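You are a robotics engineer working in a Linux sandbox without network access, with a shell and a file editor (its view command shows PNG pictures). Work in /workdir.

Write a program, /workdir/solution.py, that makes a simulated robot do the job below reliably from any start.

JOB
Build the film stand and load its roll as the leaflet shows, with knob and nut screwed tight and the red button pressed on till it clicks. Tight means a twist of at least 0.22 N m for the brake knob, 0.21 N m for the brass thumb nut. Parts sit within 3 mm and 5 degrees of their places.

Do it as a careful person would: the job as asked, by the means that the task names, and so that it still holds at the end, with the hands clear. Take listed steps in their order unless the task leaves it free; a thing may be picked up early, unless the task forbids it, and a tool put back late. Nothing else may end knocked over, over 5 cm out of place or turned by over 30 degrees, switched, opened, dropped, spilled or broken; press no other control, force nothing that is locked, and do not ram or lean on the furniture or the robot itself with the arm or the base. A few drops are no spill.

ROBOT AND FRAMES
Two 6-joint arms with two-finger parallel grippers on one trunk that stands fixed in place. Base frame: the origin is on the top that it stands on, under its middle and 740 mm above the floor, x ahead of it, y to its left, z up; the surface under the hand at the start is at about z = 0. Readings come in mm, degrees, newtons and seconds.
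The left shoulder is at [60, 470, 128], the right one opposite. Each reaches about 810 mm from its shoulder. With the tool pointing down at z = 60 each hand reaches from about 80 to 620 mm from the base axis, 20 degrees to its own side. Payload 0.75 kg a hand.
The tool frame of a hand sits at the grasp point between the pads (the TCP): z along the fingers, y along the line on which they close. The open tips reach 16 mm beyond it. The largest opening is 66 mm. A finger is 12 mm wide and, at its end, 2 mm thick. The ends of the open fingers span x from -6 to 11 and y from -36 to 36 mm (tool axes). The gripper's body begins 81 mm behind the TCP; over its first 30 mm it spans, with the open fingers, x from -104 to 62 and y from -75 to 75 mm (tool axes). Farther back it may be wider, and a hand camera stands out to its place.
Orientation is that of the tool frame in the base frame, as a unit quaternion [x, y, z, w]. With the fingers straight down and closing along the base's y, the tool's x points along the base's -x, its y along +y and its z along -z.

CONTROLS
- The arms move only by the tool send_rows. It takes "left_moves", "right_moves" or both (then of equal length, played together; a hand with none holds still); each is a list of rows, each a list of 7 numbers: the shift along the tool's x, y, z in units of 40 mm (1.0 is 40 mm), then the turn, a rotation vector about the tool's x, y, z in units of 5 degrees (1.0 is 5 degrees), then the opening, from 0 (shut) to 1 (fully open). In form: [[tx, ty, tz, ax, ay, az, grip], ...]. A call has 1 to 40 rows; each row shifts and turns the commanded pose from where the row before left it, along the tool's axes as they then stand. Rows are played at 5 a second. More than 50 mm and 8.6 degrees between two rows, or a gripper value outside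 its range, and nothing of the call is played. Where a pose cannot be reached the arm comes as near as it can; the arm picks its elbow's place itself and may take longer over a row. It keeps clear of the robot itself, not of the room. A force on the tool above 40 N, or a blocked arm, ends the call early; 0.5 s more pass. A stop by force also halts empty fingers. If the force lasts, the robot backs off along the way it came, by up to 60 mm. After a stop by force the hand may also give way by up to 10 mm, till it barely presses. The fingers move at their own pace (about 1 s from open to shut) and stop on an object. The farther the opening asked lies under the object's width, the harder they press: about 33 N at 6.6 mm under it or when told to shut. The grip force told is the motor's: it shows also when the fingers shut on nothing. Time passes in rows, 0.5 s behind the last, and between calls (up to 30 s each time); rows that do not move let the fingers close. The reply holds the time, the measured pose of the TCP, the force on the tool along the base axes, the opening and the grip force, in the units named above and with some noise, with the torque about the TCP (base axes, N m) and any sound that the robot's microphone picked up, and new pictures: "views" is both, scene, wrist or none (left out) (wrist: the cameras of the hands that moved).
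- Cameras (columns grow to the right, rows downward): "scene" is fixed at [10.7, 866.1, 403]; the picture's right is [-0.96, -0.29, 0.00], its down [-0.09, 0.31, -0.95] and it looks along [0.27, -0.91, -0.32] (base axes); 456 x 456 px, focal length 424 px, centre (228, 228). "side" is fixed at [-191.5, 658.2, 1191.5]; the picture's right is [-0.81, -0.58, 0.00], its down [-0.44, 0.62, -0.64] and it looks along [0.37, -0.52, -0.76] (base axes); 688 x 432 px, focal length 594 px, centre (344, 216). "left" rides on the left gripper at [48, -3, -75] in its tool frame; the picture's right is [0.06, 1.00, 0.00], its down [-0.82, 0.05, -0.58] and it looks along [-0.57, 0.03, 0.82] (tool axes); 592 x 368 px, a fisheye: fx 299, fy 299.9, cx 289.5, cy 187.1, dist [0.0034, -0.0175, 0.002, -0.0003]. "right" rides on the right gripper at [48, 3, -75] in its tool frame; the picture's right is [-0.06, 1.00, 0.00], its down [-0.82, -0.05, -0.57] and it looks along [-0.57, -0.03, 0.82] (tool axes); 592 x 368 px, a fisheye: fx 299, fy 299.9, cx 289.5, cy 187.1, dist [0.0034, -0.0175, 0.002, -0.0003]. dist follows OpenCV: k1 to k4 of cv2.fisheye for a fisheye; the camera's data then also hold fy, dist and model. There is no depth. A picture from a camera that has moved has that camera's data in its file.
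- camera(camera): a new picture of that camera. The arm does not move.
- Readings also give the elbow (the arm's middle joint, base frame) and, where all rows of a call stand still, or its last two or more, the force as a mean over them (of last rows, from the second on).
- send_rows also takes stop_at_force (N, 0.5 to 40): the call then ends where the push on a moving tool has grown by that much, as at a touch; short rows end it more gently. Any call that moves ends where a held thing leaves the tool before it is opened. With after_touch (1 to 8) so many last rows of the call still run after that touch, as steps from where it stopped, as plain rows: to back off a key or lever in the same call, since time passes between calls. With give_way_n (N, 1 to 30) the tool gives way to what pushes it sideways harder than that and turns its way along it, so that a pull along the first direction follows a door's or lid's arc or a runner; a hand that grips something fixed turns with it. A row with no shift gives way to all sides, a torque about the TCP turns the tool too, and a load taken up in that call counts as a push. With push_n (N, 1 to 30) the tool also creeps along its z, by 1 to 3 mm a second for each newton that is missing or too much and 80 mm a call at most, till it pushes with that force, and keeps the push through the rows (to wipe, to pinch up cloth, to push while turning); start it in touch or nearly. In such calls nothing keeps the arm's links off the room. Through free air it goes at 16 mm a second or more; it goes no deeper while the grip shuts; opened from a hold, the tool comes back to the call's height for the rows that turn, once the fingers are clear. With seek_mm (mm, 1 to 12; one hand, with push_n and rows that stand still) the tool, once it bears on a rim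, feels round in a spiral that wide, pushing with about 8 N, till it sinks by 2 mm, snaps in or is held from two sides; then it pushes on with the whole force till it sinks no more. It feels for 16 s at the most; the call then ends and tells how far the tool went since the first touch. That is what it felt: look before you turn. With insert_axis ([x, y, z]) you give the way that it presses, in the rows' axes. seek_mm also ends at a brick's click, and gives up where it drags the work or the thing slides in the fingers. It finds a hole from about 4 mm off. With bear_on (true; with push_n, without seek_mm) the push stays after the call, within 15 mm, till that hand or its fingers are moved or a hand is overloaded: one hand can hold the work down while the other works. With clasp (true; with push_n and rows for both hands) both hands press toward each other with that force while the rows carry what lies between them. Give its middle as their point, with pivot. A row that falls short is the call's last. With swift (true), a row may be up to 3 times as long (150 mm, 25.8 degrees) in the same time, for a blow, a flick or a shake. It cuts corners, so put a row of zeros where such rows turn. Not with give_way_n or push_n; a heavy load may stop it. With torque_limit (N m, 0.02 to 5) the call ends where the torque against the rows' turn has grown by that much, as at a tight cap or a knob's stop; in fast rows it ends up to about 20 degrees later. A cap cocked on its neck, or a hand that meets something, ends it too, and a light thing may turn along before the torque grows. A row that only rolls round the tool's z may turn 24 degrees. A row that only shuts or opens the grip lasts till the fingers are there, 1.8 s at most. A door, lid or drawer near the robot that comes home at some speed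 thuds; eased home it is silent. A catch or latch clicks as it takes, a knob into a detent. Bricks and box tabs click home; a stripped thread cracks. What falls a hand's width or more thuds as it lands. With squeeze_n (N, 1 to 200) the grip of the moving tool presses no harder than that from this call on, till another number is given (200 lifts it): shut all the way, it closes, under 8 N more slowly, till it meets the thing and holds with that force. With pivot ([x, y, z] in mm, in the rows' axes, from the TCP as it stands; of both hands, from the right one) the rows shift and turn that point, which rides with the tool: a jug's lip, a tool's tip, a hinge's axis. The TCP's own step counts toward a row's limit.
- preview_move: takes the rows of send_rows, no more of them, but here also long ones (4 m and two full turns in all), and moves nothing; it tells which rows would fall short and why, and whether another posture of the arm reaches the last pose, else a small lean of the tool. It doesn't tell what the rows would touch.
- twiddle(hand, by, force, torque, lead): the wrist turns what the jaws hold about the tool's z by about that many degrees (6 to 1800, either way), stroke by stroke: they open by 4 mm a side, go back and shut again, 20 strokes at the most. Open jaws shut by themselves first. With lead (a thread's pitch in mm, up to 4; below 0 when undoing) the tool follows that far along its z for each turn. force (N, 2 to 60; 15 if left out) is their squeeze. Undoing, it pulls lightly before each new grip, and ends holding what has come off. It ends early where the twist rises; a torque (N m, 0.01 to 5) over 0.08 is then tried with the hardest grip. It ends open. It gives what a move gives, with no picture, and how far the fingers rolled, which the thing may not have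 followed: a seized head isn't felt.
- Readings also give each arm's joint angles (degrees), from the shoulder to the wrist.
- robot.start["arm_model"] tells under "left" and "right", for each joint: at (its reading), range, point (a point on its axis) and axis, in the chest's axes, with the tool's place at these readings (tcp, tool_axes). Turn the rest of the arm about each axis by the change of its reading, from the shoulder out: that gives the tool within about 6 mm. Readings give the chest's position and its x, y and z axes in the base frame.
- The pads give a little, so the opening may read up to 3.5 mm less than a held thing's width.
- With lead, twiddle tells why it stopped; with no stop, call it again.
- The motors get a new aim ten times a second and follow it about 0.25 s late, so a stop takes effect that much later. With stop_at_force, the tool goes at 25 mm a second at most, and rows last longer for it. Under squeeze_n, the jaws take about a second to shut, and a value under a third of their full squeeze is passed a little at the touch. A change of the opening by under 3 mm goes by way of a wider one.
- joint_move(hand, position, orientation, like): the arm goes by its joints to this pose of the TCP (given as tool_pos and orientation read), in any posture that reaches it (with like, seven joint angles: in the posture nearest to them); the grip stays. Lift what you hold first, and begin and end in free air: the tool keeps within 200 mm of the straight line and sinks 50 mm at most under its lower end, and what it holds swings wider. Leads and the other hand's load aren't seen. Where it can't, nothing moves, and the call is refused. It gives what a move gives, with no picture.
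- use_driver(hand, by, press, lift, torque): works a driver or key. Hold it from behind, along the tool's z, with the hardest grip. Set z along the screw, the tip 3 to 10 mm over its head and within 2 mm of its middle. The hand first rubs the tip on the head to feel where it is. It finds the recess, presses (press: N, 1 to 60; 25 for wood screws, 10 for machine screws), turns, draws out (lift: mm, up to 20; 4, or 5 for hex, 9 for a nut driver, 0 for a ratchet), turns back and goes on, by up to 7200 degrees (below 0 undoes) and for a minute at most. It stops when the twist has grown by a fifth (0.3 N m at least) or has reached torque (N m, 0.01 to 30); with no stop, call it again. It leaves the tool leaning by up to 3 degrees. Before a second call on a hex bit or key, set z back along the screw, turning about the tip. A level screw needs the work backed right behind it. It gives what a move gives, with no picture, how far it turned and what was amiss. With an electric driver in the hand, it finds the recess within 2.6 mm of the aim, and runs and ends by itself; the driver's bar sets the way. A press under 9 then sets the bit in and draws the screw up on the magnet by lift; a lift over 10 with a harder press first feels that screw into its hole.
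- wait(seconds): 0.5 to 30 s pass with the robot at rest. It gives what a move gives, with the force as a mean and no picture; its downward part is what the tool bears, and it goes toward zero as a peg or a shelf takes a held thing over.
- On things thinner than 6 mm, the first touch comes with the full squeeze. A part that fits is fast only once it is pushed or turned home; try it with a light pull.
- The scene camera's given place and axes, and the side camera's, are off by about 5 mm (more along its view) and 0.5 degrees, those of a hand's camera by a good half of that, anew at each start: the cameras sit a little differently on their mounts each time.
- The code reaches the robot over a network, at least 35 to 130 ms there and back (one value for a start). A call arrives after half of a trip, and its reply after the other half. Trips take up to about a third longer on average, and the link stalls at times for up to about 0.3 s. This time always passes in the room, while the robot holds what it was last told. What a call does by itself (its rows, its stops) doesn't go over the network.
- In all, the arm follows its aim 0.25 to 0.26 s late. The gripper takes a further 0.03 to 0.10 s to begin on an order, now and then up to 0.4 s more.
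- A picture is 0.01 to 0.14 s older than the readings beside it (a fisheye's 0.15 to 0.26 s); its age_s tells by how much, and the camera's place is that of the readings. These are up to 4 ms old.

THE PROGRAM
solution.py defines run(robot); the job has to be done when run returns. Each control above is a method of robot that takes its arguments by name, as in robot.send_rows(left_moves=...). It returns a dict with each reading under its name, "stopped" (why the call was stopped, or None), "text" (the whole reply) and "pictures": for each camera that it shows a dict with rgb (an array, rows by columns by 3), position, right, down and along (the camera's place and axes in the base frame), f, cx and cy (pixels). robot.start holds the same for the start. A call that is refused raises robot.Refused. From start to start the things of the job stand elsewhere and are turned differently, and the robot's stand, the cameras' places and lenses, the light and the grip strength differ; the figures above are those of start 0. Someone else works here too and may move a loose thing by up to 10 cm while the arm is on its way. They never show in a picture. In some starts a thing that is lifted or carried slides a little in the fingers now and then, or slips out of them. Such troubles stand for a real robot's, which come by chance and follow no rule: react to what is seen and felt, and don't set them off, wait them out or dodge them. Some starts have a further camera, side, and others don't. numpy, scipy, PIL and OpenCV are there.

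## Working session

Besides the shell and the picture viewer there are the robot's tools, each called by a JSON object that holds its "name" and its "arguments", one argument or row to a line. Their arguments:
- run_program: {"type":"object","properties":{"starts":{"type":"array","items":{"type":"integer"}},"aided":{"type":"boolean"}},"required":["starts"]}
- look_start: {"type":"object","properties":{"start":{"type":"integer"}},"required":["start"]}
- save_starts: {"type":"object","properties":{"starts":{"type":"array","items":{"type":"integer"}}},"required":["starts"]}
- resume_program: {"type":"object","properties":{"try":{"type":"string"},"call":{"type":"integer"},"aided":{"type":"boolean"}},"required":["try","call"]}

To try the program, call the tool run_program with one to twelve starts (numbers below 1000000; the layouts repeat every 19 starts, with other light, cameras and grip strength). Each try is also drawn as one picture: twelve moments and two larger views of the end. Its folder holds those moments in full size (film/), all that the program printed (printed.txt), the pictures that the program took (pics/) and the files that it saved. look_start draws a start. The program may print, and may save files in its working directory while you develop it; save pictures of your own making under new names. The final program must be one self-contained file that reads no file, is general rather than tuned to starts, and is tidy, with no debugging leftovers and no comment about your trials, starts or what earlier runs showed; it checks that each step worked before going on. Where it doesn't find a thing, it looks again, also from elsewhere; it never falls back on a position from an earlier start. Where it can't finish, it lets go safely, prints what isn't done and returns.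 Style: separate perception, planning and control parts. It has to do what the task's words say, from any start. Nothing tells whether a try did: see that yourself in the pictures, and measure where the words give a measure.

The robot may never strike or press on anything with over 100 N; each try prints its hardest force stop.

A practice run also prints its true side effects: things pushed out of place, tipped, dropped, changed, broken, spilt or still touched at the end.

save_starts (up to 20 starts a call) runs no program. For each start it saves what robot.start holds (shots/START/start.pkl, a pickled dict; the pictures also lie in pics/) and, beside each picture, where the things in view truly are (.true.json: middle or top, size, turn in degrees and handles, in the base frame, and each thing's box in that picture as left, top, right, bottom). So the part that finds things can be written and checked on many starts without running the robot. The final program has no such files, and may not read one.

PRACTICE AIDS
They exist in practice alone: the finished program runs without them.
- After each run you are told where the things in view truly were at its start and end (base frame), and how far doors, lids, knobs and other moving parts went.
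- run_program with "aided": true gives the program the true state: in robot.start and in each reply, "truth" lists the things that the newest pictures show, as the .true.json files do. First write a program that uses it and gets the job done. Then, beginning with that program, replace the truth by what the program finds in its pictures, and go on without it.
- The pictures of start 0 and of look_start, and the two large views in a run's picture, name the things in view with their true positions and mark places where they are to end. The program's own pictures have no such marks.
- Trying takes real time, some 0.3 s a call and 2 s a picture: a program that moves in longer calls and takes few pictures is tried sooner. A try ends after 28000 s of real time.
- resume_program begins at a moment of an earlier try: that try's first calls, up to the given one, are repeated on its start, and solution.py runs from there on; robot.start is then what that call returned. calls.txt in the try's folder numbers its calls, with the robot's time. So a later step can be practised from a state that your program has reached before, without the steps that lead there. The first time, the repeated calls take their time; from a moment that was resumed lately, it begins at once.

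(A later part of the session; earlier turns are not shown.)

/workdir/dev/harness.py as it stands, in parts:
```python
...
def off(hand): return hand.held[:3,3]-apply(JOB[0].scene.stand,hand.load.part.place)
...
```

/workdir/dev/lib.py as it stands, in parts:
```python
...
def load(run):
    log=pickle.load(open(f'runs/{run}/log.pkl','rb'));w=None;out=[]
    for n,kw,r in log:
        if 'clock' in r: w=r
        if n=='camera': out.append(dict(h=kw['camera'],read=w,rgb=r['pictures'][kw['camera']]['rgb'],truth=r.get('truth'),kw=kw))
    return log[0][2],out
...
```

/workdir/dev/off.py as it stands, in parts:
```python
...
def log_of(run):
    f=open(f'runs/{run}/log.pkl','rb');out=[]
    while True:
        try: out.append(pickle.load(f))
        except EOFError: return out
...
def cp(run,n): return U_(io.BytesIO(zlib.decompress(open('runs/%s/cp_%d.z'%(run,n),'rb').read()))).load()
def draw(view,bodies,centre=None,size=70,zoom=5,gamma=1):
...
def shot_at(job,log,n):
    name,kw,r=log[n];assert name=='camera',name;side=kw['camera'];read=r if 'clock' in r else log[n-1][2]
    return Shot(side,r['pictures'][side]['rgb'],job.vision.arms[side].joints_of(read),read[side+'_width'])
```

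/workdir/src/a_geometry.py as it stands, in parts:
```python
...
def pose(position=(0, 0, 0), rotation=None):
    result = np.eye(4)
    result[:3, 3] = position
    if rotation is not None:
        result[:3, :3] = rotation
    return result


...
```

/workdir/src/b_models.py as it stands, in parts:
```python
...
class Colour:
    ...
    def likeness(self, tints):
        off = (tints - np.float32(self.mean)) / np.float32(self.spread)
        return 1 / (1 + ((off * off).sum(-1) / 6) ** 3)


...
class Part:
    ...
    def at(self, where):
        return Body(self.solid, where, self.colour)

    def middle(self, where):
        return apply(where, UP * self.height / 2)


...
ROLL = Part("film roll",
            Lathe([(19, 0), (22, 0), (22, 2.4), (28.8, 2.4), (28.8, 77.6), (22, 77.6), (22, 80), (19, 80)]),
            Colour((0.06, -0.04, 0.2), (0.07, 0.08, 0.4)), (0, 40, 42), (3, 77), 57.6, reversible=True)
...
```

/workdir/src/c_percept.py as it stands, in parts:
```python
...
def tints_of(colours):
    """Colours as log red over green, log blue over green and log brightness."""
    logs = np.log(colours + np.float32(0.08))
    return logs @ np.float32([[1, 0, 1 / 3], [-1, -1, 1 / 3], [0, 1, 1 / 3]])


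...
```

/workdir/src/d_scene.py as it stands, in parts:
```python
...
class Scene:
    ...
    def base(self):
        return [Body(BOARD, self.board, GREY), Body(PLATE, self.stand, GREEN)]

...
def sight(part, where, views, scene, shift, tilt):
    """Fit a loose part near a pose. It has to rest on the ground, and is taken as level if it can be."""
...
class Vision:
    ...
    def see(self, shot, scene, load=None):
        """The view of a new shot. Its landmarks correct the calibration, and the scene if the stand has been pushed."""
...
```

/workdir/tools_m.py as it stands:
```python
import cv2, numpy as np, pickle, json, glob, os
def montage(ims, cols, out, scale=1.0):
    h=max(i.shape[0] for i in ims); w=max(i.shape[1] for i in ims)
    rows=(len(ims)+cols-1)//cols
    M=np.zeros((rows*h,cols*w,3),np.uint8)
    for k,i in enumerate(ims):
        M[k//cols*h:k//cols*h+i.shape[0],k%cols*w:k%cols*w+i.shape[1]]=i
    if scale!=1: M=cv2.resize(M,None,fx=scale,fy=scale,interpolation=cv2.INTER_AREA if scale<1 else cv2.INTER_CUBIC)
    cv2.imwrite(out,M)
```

```bash
cd /workdir && cat src/f_control.py dev/harness.py dev/off.py tmp/ed1.py tmp/sec.sh
```

```text
# ======================================================================================
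# Control
# ======================================================================================

class Link:
    """The robot, its newest readings, and the sounds that it has heard."""

    def __init__(self, robot):
        self.robot, self.reading, self.sounds = robot, robot.start, []

    def call(self, name, **arguments):
        try:
            reply = getattr(self.robot, name)(**arguments)
        except self.robot.Refused as refusal:
            raise Trouble(f"{name} was refused: {refusal}") from refusal
        if "clock" in reply:
            self.reading = reply
        self.sounds += re.findall("click|snap|pop", str(reply.get("heard")))
        return reply

    @property
    def has_clicked(self):
        """Whether something has clicked home since the sounds were cleared, and has not popped off again."""
        return bool(self.sounds) and self.sounds[-1] != "pop"


def portions(start, end):
    """The steps from one pose to another, each short enough for a row."""
    span = difference(start, end)
    count = 1 + int(max(np.linalg.norm(span[:3]) / 48, np.linalg.norm(span[3:]) / 8.4))
    poses = [between(start, end, k / count) for k in range(count + 1)]
    return [difference(a, b) for a, b in zip(poses, poses[1:])]


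class Hand:
    """Moves one hand to true poses, allowing for the sag and the friction of its joints."""
    SAG = np.array([0, 0.14, 0.13, 0.9, 0.45, 4.0])
    FRICTION = np.array([0.12, 0.62, 0.52, 0.23, 0.24, 0.23])
    RUN_UP = np.array([0.5, 0.8, 1.0, 0.8, 0.8, 0.8])
    MOST_ROWS = 40

    def __init__(self, link, side, vision):
        self.link, self.side, self.vision, self.arm = link, side, vision, vision.arms[side]
        self.command, self.opening, self.load = None, FULL_OPENING, None
        self.lead, self.bias = np.zeros(6), np.zeros(6)

    @property
    def calibration(self):
        return self.vision.calibrations[self.side]

    @property
    def joints(self):
        return self.arm.joints_of(self.link.reading)

    @property
    def tool(self):
        return self.calibration.true_pose(self.joints)

    @property
    def width(self):
        return self.link.reading[f"{self.side}_width"]

    @property
    def held(self):
        """The pose of the part in the fingers."""
        return self.tool @ self.load.pose

    @property
    def has_lost_load(self):
        return self.width < 0.6 * self.load.width

    def shoot(self):
        self.link.call("wait", seconds=0.5)
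        picture = self.link.call("camera", camera=self.side)["pictures"][self.side]
        return Shot(self.side, picture["rgb"], self.joints, self.width)

    def _send(self, steps, **options):
        """Play steps of the tool. After a stop, or a move of the robot's own making, the command is not known."""
        rows = [[*(np.divide(six, [40, 40, 40, 5, 5, 5]).tolist()), self.opening / FULL_OPENING] for six in steps]
        command, self.command = self.command, None
        reply = self.link.call("send_rows", **{f"{self.side}_moves": rows}, **options)
        if self.load and self.has_lost_load:
            raise Trouble("it has slipped out of the fingers")
        if reply["stopped"] and not options:
            raise Trouble(reply["stopped"])
        if not options:
            self.command = command
        return reply

    def _aim(self, joints, push=0.0):
        """The command that brings the arm to the joint angles, pushing straight down with so many newtons."""
        aim = joints - self.SAG * self.arm.weight_torques(joints, push) + self.lead * self.FRICTION + self.bias
        return self.arm.forward(aim)

    def relax(self):
        """Command the present pose outright: the hand stops pushing, and the rows that follow start from a known command."""
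        self.lead, self.bias = np.zeros(6), np.zeros(6)
        command = self._aim(self.joints)
        self.link.call("joint_move", hand=self.side, position=command[:3, 3].tolist(), like=self.arm.as_read(self.joints),
                       orientation=Rotation.from_matrix(command[:3, :3]).as_quat().tolist())
        self.command = command

    def _follow(self, postures, push=0.0):
        """Pass through the postures, one to a row, each joint led in the way that it turns."""
        if self.command is None:
            self.relax()
        steps, last = [], self.joints
        for joints in [*postures, postures[-1]]:
            turning = abs(joints - last) > 0.06
            self.lead = np.where(turning, np.sign(joints - last), self.lead)
            last = np.where(turning, joints, last)
            before, self.command = self.command, self._aim(joints, push)
            steps += portions(before, self.command)
        for first in range(0, len(steps), self.MOST_ROWS):
            self._send(steps[first:first + self.MOST_ROWS])

    def _learn(self, before, wanted):
        """Take in by how much the joints that moved have missed their aim."""
        self.bias -= 0.6 * np.clip(self.joints - wanted, -0.8, 0.8) * (abs(wanted - before) > 0.5)

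    def travel(self, route):
        """Go through free air by the joints, at an even pace."""
        self.bias = np.zeros(6)
        corners = [self.joints, *route]
        fine = np.concatenate([np.linspace(a, b, 30) for a, b in zip(corners, corners[1:])])
        tools = [self.arm.forward(joints) for joints in fine]
        steps = np.array([difference(a, b) for a, b in zip(tools, tools[1:])]).reshape(-1, 2, 3)
        rows = np.r_[0, np.cumsum((np.linalg.norm(steps, axis=2) / [30, 6.2]).max(1) + 1e-6)]
        count = int(rows[-1]) + 1
        marks = np.r_[0.4, np.arange(1, count), count - 0.4, count] * rows[-1] / count
        self._follow(np.transpose([np.interp(marks, rows, column) for column in fine.T]))

    def joints_for(self, tool):
        joints = self.calibration.joints_for(tool)
        if joints is None:
            raise Trouble("the pose is out of reach")
        return joints

    def glide(self, target, pace=10.0, start=None, learn=False, push=0.0):
        """Go straight to a pose, at so many mm to a row. Only a move that touches nothing can teach about the joints."""
        start, before = self.tool if start is None else start, self.joints
        span = difference(start, target)
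        count = 1 + int(max(np.linalg.norm(span[:3]) / pace, np.linalg.norm(span[3:]) / 5))
        postures = [self.joints_for(between(start, target, (k + 1) / count)) for k in range(count)]
        self._follow(postures, push)
        if learn:
            self._learn(before, postures[-1])

    def settle(self, target, point, sideways, upright=np.inf, tries=4, hemmed_in=False):
        """Step down onto a pose, anew until a point of the tool is near enough to its place.

        Every joint takes a distinct step, in the way that it will go on turning, as only that lands alike each time.
        That swings the tool aside; where it is hemmed in, it goes straight up and down instead.
        """
        wanted = self.joints_for(target)
        downward = 2 * (self.joints_for(raised(target, -5)) - wanted)
        above = wanted - np.where(downward < 0, -1, 1) * np.maximum(abs(downward), 0 if hemmed_in else self.RUN_UP)
        for left in reversed(range(tries)):
            self._follow([above, above, above, wanted])
            miss = apply(self.tool, point) - apply(target, point)
            if not left or (np.hypot(*miss[:2]) < sideways and abs(miss[2]) < upright):
                return miss
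            self._learn(above, wanted)

    def bear_down(self, force):
        self.glide(raised(self.tool, -1), push=force)

    def set_opening(self, opening):
        self.opening = opening
        self._send(np.zeros((3, 6)))

    def seek(self, force, reach):
        """Feel downward for a hole, and push on into it."""
        down = self.tool[:3, :3].T @ -UP
        return self._send(np.zeros((2, 6)), push_n=force, seek_mm=reach, insert_axis=down.tolist())

    def roll(self, angle, pace, **options):
        """Turn the wrist about the tool's z, clockwise as seen from behind, by so many degrees to a row."""
        count = 1 + int(abs(angle) / pace)
        if self.command is not None:
            self.command = self.command @ pose(rotation=about_z(angle))
        return self._send([[0, 0, 0, 0, 0, angle / count]] * count + [[0] * 6] * 2, **options)

    def twist_on(self, angle):
        """Roll on a little, and give the torque that then stands against the roll, in N m."""
        return -np.dot(self.roll(angle, pace=3)[f"{self.side}_wrist_torque"], self.tool[:3, 2])
import pickle,io,time,traceback,os,zlib
np.set_printoptions(precision=1,suppress=True,linewidth=190)
TN={'film roll':'bundling film roll','red button':'film catch button'}
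def tname(p): return TN.get(p.name,p.name)
LOG=open('trace.txt','w')
def say(*a): print(*a,file=LOG,flush=True)
class Spy:
    def __init__(s,robot): s._r=robot;s.start=robot.start;s.Refused=robot.Refused;s.n=0;s.truth={};s.f=open('log.pkl','wb');s.put('start',{},robot.start)
    def put(s,*e): pickle.dump(e,s.f);s.f.flush()
    def __getattr__(s,name):
        def f(**kw):
            r=getattr(s._r,name)(**kw);s.n+=1;s.put(name,kw,r)
            for t in r.get('truth') or []: s.truth[t['name']]=t
            if r.get('stopped') or r.get('heard'): say('   [%d %s stopped: %s heard: %s]'%(s.n,name,r['stopped'],r.get('heard')))
            return r
        return f
class P_(pickle.Pickler):
    def persistent_id(s,o):
        if isinstance(o,Part): return ('part',o.name)
        if isinstance(o,Spy): return ('robot',)
        if isinstance(o,type) and globals().get(o.__name__) is o and o.__module__==Part.__module__: return ('cls',o.__name__)
    def reducer_override(s,o):
        if not isinstance(o,type) and type(o).__module__==Part.__module__ and not isinstance(o,(Part,Spy)) and hasattr(o,'__dict__'):
            import copyreg
            return (copyreg._reconstructor,(type(o),object,None),{k:v for k,v in o.__dict__.items() if k!='_free_round'})
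        return NotImplemented
class U_(pickle.Unpickler):
    def persistent_load(s,k):
        return {'part':lambda:next(p for p in PARTS if p.name==k[1]),'robot':lambda:s.robot,'cls':lambda:globals()[k[1]]}[k[0]]()
def checkpoint(job,tag=''):
    n=job.link.robot.n;b=io.BytesIO();keep=[(c.lens,c.lens.sight) for c in job.vision.cameras.values()]
    for l,_ in keep: l.sight=None
    P_(b).dump(job);open('cp_%d.z'%n,'wb').write(zlib.compress(b.getvalue(),1))
    for l,v in keep: l.sight=v
    say('CP',n,tag,'t',job.link.reading['clock'],'cpu %.0f'%time.process_time(),time.strftime('%H:%M:%S'))
def restore(spy,run,n):
    u=U_(io.BytesIO(zlib.decompress(open('/workdir/runs/%s/cp_%d.z'%(run,n),'rb').read())));u.robot=spy;job=u.load();spy.n=n
    if 'clock' in spy.start: job.link.reading=spy.start
    JOB[0]=job;return job
def truth_of(part):
    t=JOB[0].link.robot.truth.get(tname(part));return t and (t['centre'],t['tilt'],t['yaw'])
def note(r): return [l for l in r['text'].splitlines() if not l.startswith(('left','right','chest','clock'))]
JOB=[None]
def N(): return 'n%d'%JOB[0].link.robot.n
def trace(cls,name,show,before=None):
    raw=cls[name] if isinstance(cls,dict) else cls.__dict__[name];f=raw.__func__ if isinstance(raw,staticmethod) else raw
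    def g(*a,**k):
        if before: before(*a,**k)
        r=f(*a,**k);t=show(r,*a,**k) if show else None
        if t is not None: say('  ',name,N(),t)
        return r
    if isinstance(cls,dict): cls[name]=g
    else: setattr(cls,name,staticmethod(g) if isinstance(raw,staticmethod) else g)
def off(hand): return hand.held[:3,3]-apply(JOB[0].scene.stand,hand.load.part.place)
def F(hand): return np.array(hand.link.reading[hand.side+'_wrist_force'])
def where_(p,sc): return '%s %s t%.0f'%(p.name,p.middle(sc.loose[p]),angle_between(sc.loose[p][:3,2],UP)) if p in sc.loose else p.name+' MISSING'
def hold_(l): return 'b%.0f h%.0f'%(np.degrees(np.arctan2(l.pose[0,2],-l.pose[2,2])),apply(invert(l.pose),PAD_MIDDLE)[2])
trace(Job,'__init__',None,lambda s,r:JOB.__setitem__(0,s))
trace(Hand,'settle',lambda r,s,*a,**k:'miss %s'%r)
trace(Hand,'seek',lambda r,s,*a,**k:'%s %s'%(off(s),note(r)[:1]))
trace(Hand,'twist_on',lambda r,s,a:'%.2f q6 %.0f w %.1f at %s Fz %.0f'%(r,s.joints[5],s.width,s.tool[:3,3]-JOB[0].scene.stand[:3,3],F(s)[2]))
trace(Job,'enter',lambda r,h,g:'%s off %s fit %.1f F %s'%(r,off(h),fit_height(h.load.part),F(h)))
trace(Handler,'release',None,lambda h:say('   release',N(),off(h),F(h)))
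trace(Handler,'grip',lambda r,s,p:'w %.1f/%.1f miss %s'%(r.width,p.load.width,r.tool[:3,3]-p.tool[:3,3]))
trace(Handler,'close_in',lambda r,s,p,plan:'%s %s true %s'%('ok' if r else 'REPLAN',where_(p,s.scene),truth_of(p)),lambda s,p,plan:say('   plan',plan.side,hold_(plan.load),'c%.1f'%plan.cost,'' if plan.stopover is None else 'STOP %s'%plan.stopover[:3,3]))
trace(globals(),'fit_load',lambda r,l,v,t,sc:'%.2f %s moved %s reg %s true %s'%(r[1],hold_(r[0]),difference(l.pose,r[0].pose),v.registered,truth_of(l.part)))
trace(globals(),'find_on_rod',lambda r,p,v,sc:'%s reg %s true %s'%(None if r is None else r[[0,1,2,5]],v.registered,truth_of(p)))
trace(globals(),'find_pushed_stand',lambda r,v,sc,h:None if r is None else 'STAND MOVED %s'%difference(sc.board,r))
trace(Hand,'set_opening',lambda r,s,o:'w %.1f at %s'%(s.width,s.tool[:3,3]-JOB[0].scene.stand[:3,3]) if o==0 and s.tool[2,3]>150 else None)
trace(globals(),'find_parts',lambda r,ps,v,sc:'; '.join(where_(p,sc) for p in ps))
for step_ in ('advance','move_aside'): trace(Job,step_,None,lambda s,p,step_=step_:checkpoint(s,step_+' '+p.name))
trace(Job,'recover',None,lambda s:say('RECOVER',N(),traceback.format_exc().splitlines()[-1]))
real_run=run
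def run(robot):
    spy=Spy(robot)
    try: experiment(spy) if 'experiment' in globals() else real_run(spy)
    except Exception: print(traceback.format_exc()[-1200:]);say(traceback.format_exc())
    import resource;say('END',N(),'cpu %.0f'%time.process_time(),'MB',resource.getrusage(0).ru_maxrss//1024,time.strftime('%H:%M:%S'))
import sys,pickle,json,glob,time,os,io,zlib; sys.path[:0]=['.']
from tools_m import montage
for _f in sorted(glob.glob('/workdir/src/*.py')): exec(compile(open(_f).read(),_f,'exec'))
np.set_printoptions(precision=2,suppress=True,linewidth=170)
def log_of(run):
    f=open(f'runs/{run}/log.pkl','rb');out=[]
    while True:
        try: out.append(pickle.load(f))
        except EOFError: return out
class U_(pickle.Unpickler):
    def persistent_load(s,k):
        return {'part':lambda:next(p for p in PARTS if p.name==k[1]),'robot':lambda:None,'cls':lambda:globals()[k[1]]}[k[0]]()
def cp(run,n): return U_(io.BytesIO(zlib.decompress(open('runs/%s/cp_%d.z'%(run,n),'rb').read()))).load()
def draw(view,bodies,centre=None,size=70,zoom=5,gamma=1):
    im=view.rgb[...,::-1].copy()
    if gamma!=1: im=(255*(im/255.)**gamma).astype(np.uint8)
    u0=np.zeros(2)
    if centre is not None:
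        u0=view.pixels(np.array(centre,float)).round()-size//2;M=np.float32([[zoom,0,-zoom*u0[0]+(zoom-1)/2],[0,zoom,-zoom*u0[1]+(zoom-1)/2]])
        im=cv2.warpAffine(im,M,(size*zoom,size*zoom),flags=cv2.INTER_CUBIC)
    else: zoom=1
    for b in bodies:
        e=b.outline(view.eye);e=e[view.shows(view.pixels(e.points))]
        for q,s in zip(view.pixels(e.points),e.silhouette): cv2.circle(im,tuple(np.clip((q-u0)*zoom+(zoom-1)/2,-9,9999).round().astype(int).tolist()),1 if zoom>1 else 0,(0,255,255) if s else (255,0,255),-1)
    return cv2.rotate(im,cv2.ROTATE_180)
def shot_at(job,log,n):
    name,kw,r=log[n];assert name=='camera',name;side=kw['camera'];read=r if 'clock' in r else log[n-1][2]
    return Shot(side,r['pictures'][side]['rgb'],job.vision.arms[side].joints_of(read),read[side+'_width'])
def sub(f,a,b,n=1):
    s=open('src/'+f).read();assert s.count(a)>=1,(f,a);assert n==0 or s.count(a)==n,(f,a,s.count(a));open('src/'+f,'w').write(s.replace(a,b))
def cut(f,a,b,new):
    s=open('src/'+f).read();i=s.index(a);j=s.index(b,i) if b else len(s);open('src/'+f,'w').write(s[:i]+new+s[j:])
# usage: sec.sh run 'pattern' lines
awk -v pat="$2" '$0~pat{p=1} p' runs/$1/trace.txt | sed 's/stopped: stopped in row/stop row/; s/; the commanded pose is now the measured one//; s/heard: None//; s/<run_path>.Trouble//; s/reg True //; s/  */ /g' | cut -c1-${4:-150} | head -$3
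```

```bash
cd /workdir && cat tmp/u8.py 2>/dev/null; ls runs | tail -12; ls shots | head -30; sh tmp/sec.sh 020_start11 'film roll' 30 220
```

```text
exec(open('dev/off.py').read())
st=pickle.load(open('shots/0/start.pkl','rb'));ims=[]
M=[Body(Lathe([(0,0),(52,0),(52,45),(42,45),(42,95),(0,95)]),np.eye(4)),Body(Lathe([(0,0),(24,0),(24,640),(0,640)]),pose((-12,0,80),about_y(-21)))]
for c in ('scene','side'):
    p=st['pictures'][c];im=cv2.resize(p['rgb'][...,::-1],None,fx=2,fy=2,interpolation=cv2.INTER_CUBIC);im=(255*(im/255.)**.6).astype(np.uint8);R=np.array([p['right'],p['down'],p['along']])
    for b in M:
        P=b.outline(np.array(p['position'])).points;L=(P-p['position'])@R.T;u=L[:,:2]/L[:,2:]*p['f']+[p['cx'],p['cy']]
        for q in u: cv2.circle(im,tuple((2*q).round().astype(int).tolist()),1,(0,255,255),-1)
    ims.append(im[:, :600] if c=='scene' else im[:,700:])
montage(ims,2,'tmp/u8.png')
019_start5
019_start6
019_start7
019_start8
020_start0
020_start1
020_start11
020_start13
020_start2
020_start5
020_start6
020_start7
0
1
10
11
12
13
14
15
16
17
18
2
3
4
5
6
7
8
9
 find_parts n34 brake disc [111.5 83.8 4.6] t0; collar [ 415.2 -202.3 20.2] t0; lower core plug [164.3 302.7 23.6] t0; film roll [ 286.7 -405.9 28.6] t90; upper core plug [ 163.1 -290.6 26.6] t5; guide roller [403.2 46.8
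CP 34 advance brake disc t 42.5 cpu 45 15:08:24
 plan left b0 h9 c3.1 
 close_in n38 ok brake disc [112.4 83.5 3.1] t0 true ([104.0, 85.0, 4.0], 0, 53.0)
 grip n42 w 42.3/44.0 miss [ 0. 1.2 -0.6]
 fit_load n46 0.95 b0 h9 moved [ 0.4 -0. -0.5 -0.2 -0.1 -0. ] true ([302.0, 39.0, 170.0], 1, -21.0)
 settle n47 miss [-0.4 0.4 -4.7]
 enter n48 True off [ 0.9 0.3 113.6] fit 125.2 F [ 6.8 -11.8 3. ]
 release n49 [ 0.4 0.9 36.2] [ 0.6 -0.4 4.5]
CP 52 advance brake disc t 107.1 cpu 51 15:09:25
 find_on_rod n54 [-0.2 -0.1 0.7 -0. ] true ([303.0, 40.0, 30.0], 0, -19.0)
CP 54 advance collar t 108.2 cpu 51 15:09:28
 plan right b0 h12 c2.3 
 close_in n58 ok collar [ 415.3 -202.5 19.9] t0 true ([410.0, -198.0, 20.0], 0, 25.0)
 grip n62 w 22.8/24.0 miss [-1.6 1.2 -2.4]
 fit_load n66 0.88 b-1 h10 moved [-0.5 -0. 1.7 0. 0.7 -0. ] true ([303.0, -41.0, 174.0], 0, -19.0)
 settle n67 miss [ 0. 0.6 -4.4]
 settle n70 miss [0.3 0.3 1.6]
 enter n71 True off [-0.5 0.2 94.4] fit 106.0 F [2.3 3.7 3.8]
 release n72 [-0.8 0.2 34.5] [0.2 1.8 5.3]
CP 75 advance collar t 152.2 cpu 57 15:10:23
 find_on_rod n77 [ 0. 0.6 0.9 -0. ] true ([303.0, -39.0, 34.0], 0, -15.0)
CP 77 advance lower core plug t 153.3 cpu 57 15:10:25
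 plan left b0 h18 c2.1 
 close_in n81 ok lower core plug [164.4 303. 23.5] t0 true ([155.0, 305.0, 24.0], 0, 82.0)
 grip n85 w 35.2/37.4 miss [-0.1 0.3 -1.1]
 fit_load n89 0.71 b-0 h17 moved [ 0.3 0. 1.5 -0.1 0.3 -0. ] true ([304.0, 41.0, 179.0], 0, 77.0)
 settle n91 miss [-0.4 0. -1.4]
 enter n92 True off [ 0.2 0.1 103.5] fit 117.2 F [ 10.3 -16.7 2.7]
 release n93 [ 1.2 0.1 20.5] [ 0.7 -0.8 3.6]
```

View /workdir/tmp/u8.png

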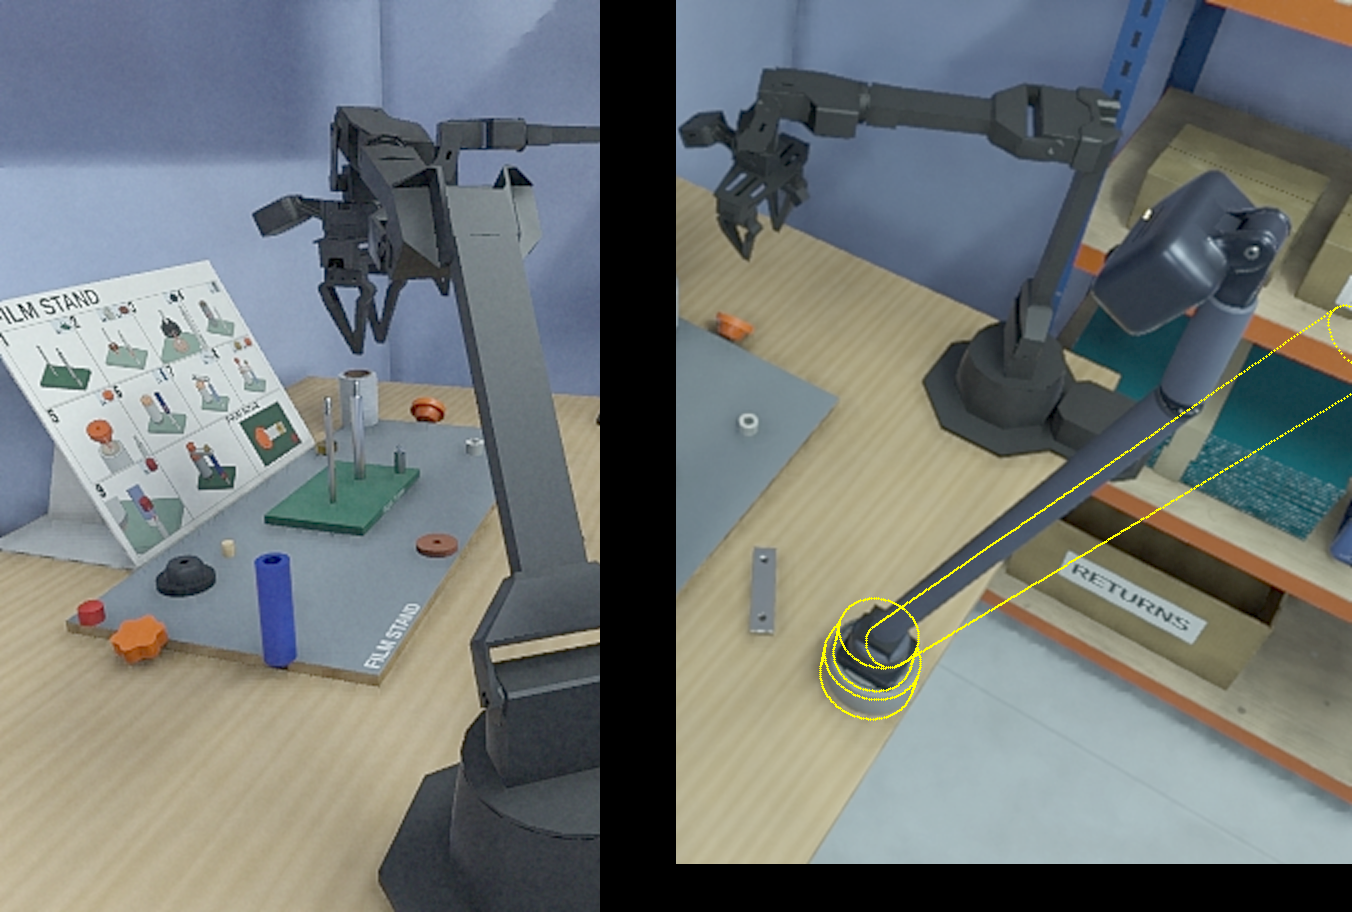

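```bash
cd /workdir && cat > tmp/v1.py <<'E'
exec(open('dev/off.py').read())
st=pickle.load(open('shots/0/start.pkl','rb'));p=st['pictures']['side'];R=np.array([p['right'],p['down'],p['along']])
for x,y in ((890,632),(1040,515),(1185,405),(1235,295),(1255,235),(1100,290),(1215,175),(1135,330)):
    u=np.array([(x-676+700)/2,y/2]);ray=np.r_[(u-[p['cx'],p['cy']])/p['f'],1]@R;e=np.array(p['position']);print(x,y,e-ray*e[1]/ray[1])
E
python3 tmp/v1.py; grep -n -i "roll" runs/020_start11/trace.txt | sed -n 2,14p | cut -c1-200
```

```text
890 632 [-12.03   0.   107.36]
1040 515 [-106.86    0.    389.97]
1185 405 [-168.88    0.    569.44]
1235 295 [-165.82    0.    672.67]
1255 235 [-160.69   -0.    719.38]
1100 290 [-87.29   0.   634.33]
1215 175 [-125.74    0.    748.5 ]
1135 330 [-118.53    0.    614.  ]
33:CP 98 advance film roll t 191.5 cpu 58 15:11:08
35:   find_parts n102 film roll MISSING
36:   close_in n102 REPLAN film roll MISSING true ([283.0, -403.0, 28.0], 90, -8.0)
37:CP 102 advance film roll t 202.8 cpu 61 15:11:22
38:   find_parts n105 film roll [ 286.1 -406.2   29.6] t90
39:CP 105 advance film roll t 210.5 cpu 63 15:11:31
41:   find_parts n108 film roll MISSING
42:   close_in n108 REPLAN film roll MISSING true ([283.0, -403.0, 28.0], 90, -8.0)
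43:CP 108 advance film roll t 218.8 cpu 66 15:11:43
44:   find_parts n111 film roll [ 286.4 -405.8   29.1] t88
45:CP 111 advance film roll t 226.6 cpu 68 15:11:50
47:   find_parts n114 film roll MISSING
48:   close_in n114 REPLAN film roll MISSING true ([283.0, -403.0, 28.0], 90, -8.0)
```

```bash
cd /workdir && cat > tmp/v2.py <<'E'
exec(open('dev/off.py').read())
job=cp('020_start11',98);log=log_of('020_start11');sc=job.scene
v=job.vision.see(shot_at(job,log,102),sc);w=sc.loose[ROLL]
s=sight(ROLL,w,[v],sc,5,6);print(v.registered,s.support,s.count,ROLL.middle(s.pose),s.pose[:3,2],ROLL.middle(w),w[:3,2])
montage([draw(v,[]),draw(v,[ROLL.at(w)]),draw(v,[ROLL.at(s.pose)]),draw(v,sc.base())],2,'tmp/v2.png')
E
python3 tmp/v2.py
```

```text
False 0.45382000346525453 253 [ 285.93 -412.27   29.87] [0.14 0.99 0.05] [ 286.66 -405.88   28.6 ] [0.15 0.99 0.01]
```

View /workdir/tmp/v2.png

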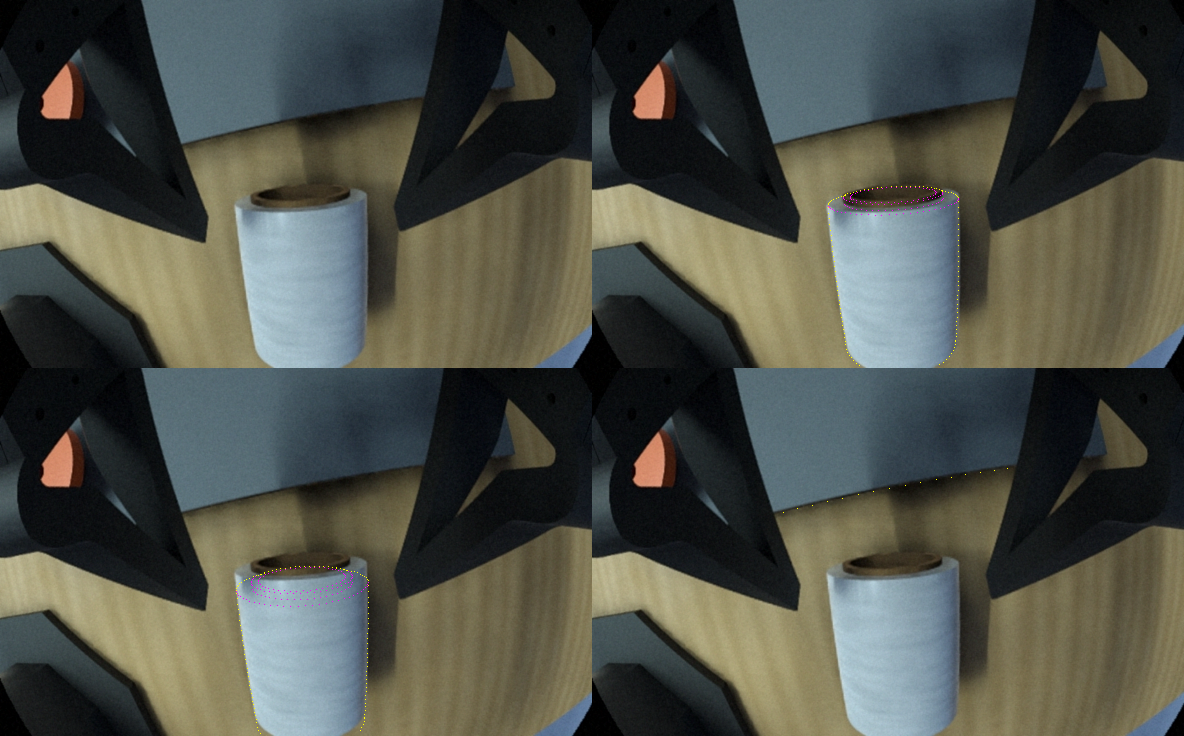

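```bash
cd /workdir && cat > tmp/v2.py <<'E'
exec(open('dev/off.py').read())
job=cp('020_start11',98);log=log_of('020_start11');sc=job.scene
v=job.vision.see(shot_at(job,log,102),sc);w=sc.loose[ROLL]
for sh,t in ((5,6),(2,2),(1,1)):
    s=sight(ROLL,w,[v],sc,sh,t);print(v.registered,s.support,s.count,ROLL.middle(s.pose),s.pose[:3,2],ROLL.middle(w),w[:3,2])
T=tints_of(v.colours)
for x,y in ((300,280),(250,260),(360,280),(300,360),(245,200),(300,192),(300,215),(300,60),(230,60)):
    print(x,y,T[367-y,591-x],ROLL.colour.likeness(T[367-y,591-x]))
print(job.vision.cameras['right'].grey)
E
python3 tmp/v2.py
```

```text
False 0.45382000346525453 253 [ 285.93 -412.27   29.87] [0.14 0.99 0.05] [ 286.66 -405.88   28.6 ] [0.15 0.99 0.01]
False 0.7600686398937003 254 [ 287.03 -404.62   29.58] [0.14 0.99 0.01] [ 286.66 -405.88   28.6 ] [0.15 0.99 0.01]
False 0.7590224807318968 254 [ 287.04 -404.64   29.53] [0.14 0.99 0.01] [ 286.66 -405.88   28.6 ] [0.15 0.99 0.01]
300 280 [ 0.06 -0.02  0.44] 0.9997181
250 260 [ 0.08 -0.04  0.55] 0.9971879
360 280 [ 0.03  0.07 -0.1 ] 0.9343826
300 360 [ 0.07 -0.03  0.52] 0.9986646
245 200 [ 0.18 -0.14  0.19] 0.7373483
300 192 [ 0.35 -0.36 -0.76] 0.003797891
300 215 [ 0.06 -0.02  0.43] 0.99978215
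300 60 [-0.05  0.01 -0.32] 0.71513027
230 60 [ 0.01 -0.01 -0.01] 0.99593556
[ 95.  117.5 128.5]
```

```bash
cd /workdir && for s in 0 2 5 6 7; do echo == $s; sh tmp/sec.sh 020_start$s 'advance brake knob' 400 170 | grep -v "twist_on\|set_opening\|stop row\|CP " | grep -A7 "grip n" | grep -v "^--\| plan " | head -34; done
```

```text
== 0
 grip n226 w 35.3/37.0 miss [ 0.4 0.9 -0.6]
 fit_load n230 0.94 b-13 h9 moved [-1.3 0.1 1.8 -0.1 1.1 -0.4] true ([401.0, 42.0, 179.0], 1, 44.0)
 settle n231 miss [ 0.4 -0. -3.9]
 enter n232 True off [ 0. -0.3 6.5] fit 9.2 F [ 12.1 -15.4 8.5]
 release n234 [ 0. -0.1 6.6] [-1.4 1.2 4.7]
 find_on_rod n239 [ 0.2 -1. 6.2 -15. ] true ([403.0, 40.0, 160.0], 0, 45.0)
 find_on_rod n243 [-0.7 1.1 6.4 45. ] true ([403.0, 40.0, 160.0], 0, 45.0)
 settle n246 miss [-0.3 -0. -1.3]
 grip n373 w 28.3/29.4 miss [0.2 1.3 1.6]
 fit_load n377 0.93 b-12 h13 moved [-0.4 -0. 0. -0. -0. -0. ] true ([401.0, -38.0, 174.0], 0, -120.0)
 settle n378 miss [ 0.4 0.1 -7.6]
 enter n379 True off [ 0.8 -0. 7.7] fit 9.2 F [13.1 15.2 10.8]
 release n381 [ 0.8 -0.2 7.7] [11.3 12.2 17.2]
 find_on_rod n386 [0.9 0.2 7.6 0. ] true ([402.0, -39.0, 157.0], 0, -120.0)
 find_on_rod n390 None true ([402.0, -39.0, 157.0], 0, -120.0)
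 settle n391 miss [-0.1 -0.9 -2.5]
 grip n521 w 20.9/22.0 miss [ 0.7 -0.5 0.9]
 fit_load n526 0.75 b35 h11 moved [ 0.6 -0.1 0.9 -0. 1. 0. ] true ([362.0, -74.0, 89.0], 1, 121.0)
 settle n530 miss [ 3.1 2.8 -2. ]
 enter n531 True off [ 0.5 -0.5 2.2] fit 9.0 F [ 0.6 -3.8 4.6]
 [533 send_rows stopped: None heard: snap]
 release n533 [ 0.6 -0.8 0.1] [-1.7 5.6 8.3]
 find_on_rod n537 [ 0.3 -0.5 0.1 0. ] true ([361.0, -75.0, 61.0], 0, 121.0)
END n538 cpu 78 MB 192 15:33:12
== 2
 grip n215 w 35.4/37.0 miss [-1.1 0. -0.1]
 fit_load n219 0.91 b-13 h10 moved [-0.9 -0. 0.8 -0.2 0.9 -0.1] true ([351.0, -10.0, 179.0], 0, -135.0)
 settle n223 miss [-0.5 0.3 -0.8]
 enter n224 True off [ 0.7 -0.9 6.4] fit 9.2 F [ 12.4 -19.6 6.6]
 release n226 [ 0.1 -0.1 6.6] [ 1.5 -3.2 5.7]
 find_on_rod n231 [ 0.1 -0.6 5.7 -14.8] true ([353.0, -10.0, 160.0], 0, -135.0)
 find_on_rod n236 [ -1.2 0.5 6.1 -14.9] true ([353.0, -10.0, 160.0], 0, -135.0)
 settle n241 miss [-0.8 0.5 0.2]
 grip n361 w 28.6/29.4 miss [-0.5 0.4 -0.1]
 fit_load n365 0.73 b-1 h11 moved [ 0.3 -0. -1. -0. 0.3 -0. ] true ([348.0, -88.0, 169.0], 1, 108.0)
 settle n369 miss [0.8 1.6 0.4]
 enter n370 True off [0.1 0.8 7.7] fit 9.2 F [ 4.2 6.3 16.9]
 release n372 [-0.1 0.7 7.8] [2.4 4. 9.5]
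 find_on_rod n377 [-0.3 0.3 7.5 -0. ] true ([346.0, -86.0, 157.0], 0, 111.0)
 find_on_rod n381 None true ([346.0, -86.0, 157.0], 0, 111.0)
 settle n382 miss [ 0.7 -0.5 0.1]
 grip n502 w 21.1/22.0 miss [-4.6 -0.6 0.8]
 fit_load n506 0.80 b20 h11 moved [-1.9 -0.1 2.5 0.2 15.2 0. ] true ([309.0, -125.0, 84.0], 1, 72.0)
RECOVER n506 : the pose is out of reach
 fit_load n510 0.83 b21 h12 moved [ 0.1 0. -0.5 -0. -0.2 0. ] true ([216.0, 8.0, 55.0], 16, 139.0)
 release n512 [-91.3 135.5 -38.8] [-2.9 9.9 8.6]
 close_in n518 ok red button [209.2 6.4 20. ] t0 true ([215.0, 5.0, 21.0], 0, 140.0)
 grip n522 w 20.7/22.0 miss [ 0.3 0.2 -1.7]
 fit_load n526 0.86 b-12 h12 moved [ 0. 0. 0.6 -0.1 -0.3 -0. ] true ([312.0, -126.0, 82.0], 0, 162.0)
 settle n527 miss [-0.2 0.6 -0.7]
 enter n528 True off [0.7 0.3 0.6] fit 9.0 F [0.1 0.7 8.1]
 [534 send_rows stopped: None heard: snap]
 release n534 [-0. -0.3 -0.7] [ 2.6 5. 12.7]
 find_on_rod n538 [-0.4 -0.3 -0. -0. ] true ([311.0, -126.0, 61.0], 0, 161.0)
END n539 cpu 76 MB 192 15:30:54
== 5
 grip n204 w 35.4/37.0 miss [-1.1 -1.5 -0.4]
 fit_load n208 0.96 b-13 h10 moved [-0.7 0.1 1.3 -0.1 0.4 -0.2] true ([353.0, 40.0, 180.0], 0, -90.0)
 settle n209 miss [-0.1 0.1 -0.3]
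 enter n210 True off [ 0.7 -0.6 6.6] fit 9.2 F [ 4.6 -5.3 15.1]
 release n212 [ 0.6 -0.6 6.6] [-0.3 1.8 6.3]
 find_on_rod n217 [ 0.6 -0.9 6.5 30. ] true ([353.0, 40.0, 160.0], 0, -90.0)
 find_on_rod n221 [ 0.3 1.1 6.3 30.2] true ([353.0, 40.0, 160.0], 0, -90.0)
 settle n223 miss [-0.8 -0.4 -2.2]
 grip n341 w 28.5/29.4 miss [ 0.1 -0.4 -1.2]
 fit_load n345 0.77 b0 h12 moved [ 0. 0. -2.5 0.1 -0.2 -0. ] true ([351.0, -39.0, 172.0], 0, -165.0)
 settle n349 miss [-1.3 0.8 -0.4]
 seek n352 [ 1.7 4.3 -2.2] ['the right tool went since the first touch: [0.3, 3.9, -10.3]']
 enter n352 True off [ 1.7 4.3 -2.2] fit 9.2 F [10.8 15.4 11.4]
 release n355 [-1.3 -0.2 -0.8] [14.9 20.7 5.7]
 find_on_rod n360 None true ([347.0, -47.0, 154.0], 43, -180.0)
 find_on_rod n363 None true ([347.0, -47.0, 154.0], 43, -180.0)
== 6
 grip n227 w 35.2/37.0 miss [ 0.1 -0. -0.8]
 fit_load n231 0.88 b-1 h11 moved [ 0.2 0.1 -0.9 -0.1 1. 0. ] true ([302.0, 40.0, 177.0], 1, -90.0)
 settle n232 miss [ 0.5 -0. -5. ]
 enter n233 True off [ 0.7 -0.3 6.8] fit 9.2 F [ 8.8 -15.4 8.9]
 release n235 [ 0.7 -0.3 6.8] [-7.7 12.7 1.5]
 find_on_rod n240 [ 0.4 -0.2 6.3 29.7] true ([303.0, 40.0, 160.0], 0, -90.0)
 find_on_rod n244 [ 0. 1.6 6.3 29.9] true ([303.0, 40.0, 160.0], 0, -90.0)
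 settle n249 miss [0.3 1.5 0.1]
 grip n381 w 28.3/29.4 miss [ 0.6 -2.1 -0.8]
RECOVER n382 : it has slipped out of the fingers
 find_parts n388 brass thumb nut [409.6 -99.1 19.8] t0
 close_in n391 ok brass thumb nut [409.6 -99.2 19.8] t0 true ([406.0, -99.0, 20.0], 0, 150.0)
 grip n395 w 28.3/29.4 miss [ 0.3 0.1 -0.2]
 fit_load n399 0.70 b0 h10 moved [ 0.1 0. 1.1 -0.1 -0.2 0. ] true ([302.0, -38.0, 172.0], 0, 165.0)
 settle n403 miss [ 0. -0.8 2.7]
 seek n406 [0.8 2.4 5.9] ['the right tool went since the first touch: [0.1, 1.9, -2.2]']
 enter n406 True off [0.8 2.4 5.9] fit 9.2 F [ -6.6 -12.7 15.1]
 release n409 [0.5 1.7 6. ] [11.7 21.4 8. ]
 find_on_rod n414 [0.5 0.3 7.3 0. ] true ([303.0, -40.0, 157.0], 0, 165.0)
 find_on_rod n418 None true ([303.0, -40.0, 157.0], 0, 165.0)
 grip n552 w 20.9/22.0 miss [ 0.8 -0.2 -1.1]
 fit_load n556 0.93 b-24 h10 moved [-0.7 0. 0.2 0. 0.6 0. ] true ([262.0, -75.0, 84.0], 1, 90.0)
 settle n560 miss [ 0.8 -0. 1.4]
 enter n561 True off [-0.1 -0.2 1.8] fit 9.0 F [ 0.1 -1. 4.5]
 [563 send_rows stopped: None heard: snap]
 release n563 [-0.3 0.3 -0. ] [ 0.9 -3.3 13.5]
 find_on_rod n567 [ 0.1 0.2 -0.1 -0. ] true ([263.0, -74.0, 61.0], 0, 90.0)
END n568 cpu 58 MB 192 15:33:22
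== 7
 grip n211 w 35.1/37.0 miss [ 0.7 1.2 -0.9]
 fit_load n215 0.94 b-13 h14 moved [-0.6 -0. 1.8 -0.3 0.7 -0.2] true ([402.0, 40.0, 179.0], 1, -15.0)
 settle n217 miss [-0.6 -0.3 -1.8]
 enter n218 True off [ 0.4 -0.6 6.8] fit 9.2 F [ 11. -14.4 8. ]
 release n220 [-0. -0.3 6.8] [-2.4 2.6 5.5]
 find_on_rod n225 [ 0. -0.8 6.2 45.1] true ([403.0, 40.0, 160.0], 0, -15.0)
 find_on_rod n229 [-0.6 0.9 6.4 45.1] true ([403.0, 40.0, 160.0], 0, -15.0)
 settle n234 miss [-0. 1.4 3.8]
 grip n364 w 29.1/29.4 miss [-0.5 -0.8 -0.1]
 fit_load n368 0.92 b-12 h15 moved [ 0.9 -0. -0.2 0.1 -0.3 0. ] true ([402.0, -40.0, 175.0], 0, -74.0)
 settle n371 miss [-0.2 0.5 -3.6]
 seek n374 [2.7 7.2 7.1] ['the right tool went since the first touch: [2.7, 5.9, -1.1]']
 enter n374 True off [2.7 7.2 7.1] fit 9.2 F [ 4.4 3.7 16.4]
 release n377 [-1. 0.3 7.9] [-2.5 -1.6 5.7]
 [379 send_rows stopped: None heard: thud]
 find_on_rod n382 None true ([290.0, -104.0, 20.0], 180, 74.0)
 grip n409 w 29.1/29.4 miss [ 1.2 -0.5 0.8]
 fit_load n413 0.58 b-135 h3 moved [-0.7 0. -0.2 -0.4 -0.1 0. ] true ([266.0, -1.0, 63.0], 89, -121.0)
 release n415 [-143.9 42. -114.5] [-2.6 -2.5 7.9]
 close_in n421 ok brass thumb nut [266.6 0.7 26. ] t90 true ([265.0, -1.0, 27.0], 90, -121.0)
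 grip n425 w 28.2/29.4 miss [ 0.7 -0.1 0.5]
 find_pushed_stand n430 STAND MOVED [ 2.3 3.6 0. 0. -0. 2.7]
 fit_load n430 0.62 b89 h17 moved [ 1.3 -0.1 0.3 0. 0.8 -0. ] true ([403.0, -42.0, 170.0], 0, 11.0)
 settle n431 miss [ 0.1 -0.4 -1.6]
 seek n434 [0.6 1.2 7.1] ['the right tool went since the first touch: [4.3, 3.1, -2.1]']
 enter n434 True off [0.6 1.2 7.1] fit 9.2 F [ 5.6 4.1 -0.2]
 release n437 [-0.5 0.4 7.7] [23.2 21.1 0. ]
 find_on_rod n442 None true ([408.0, -36.0, 158.0], 0, 12.0)
 grip n572 w 21.0/22.0 miss [0.8 1.7 1.2]
 fit_load n576 0.88 b-24 h12 moved [-1. -0. 0. -0. 0.4 0. ] true ([367.0, -74.0, 83.0], 0, -39.0)
 settle n580 miss [-0.1 0.5 -0.5]
 seek n583 [6.1 8.3 2.2] ['the right tool went since the first touch: [3.4, 2.1, -5.3]']
 enter n583 True off [6.1 8.3 2.2] fit 9.0 F [4.9 6.3 1.3]
 [590 send_rows stopped: None heard: snap]
```

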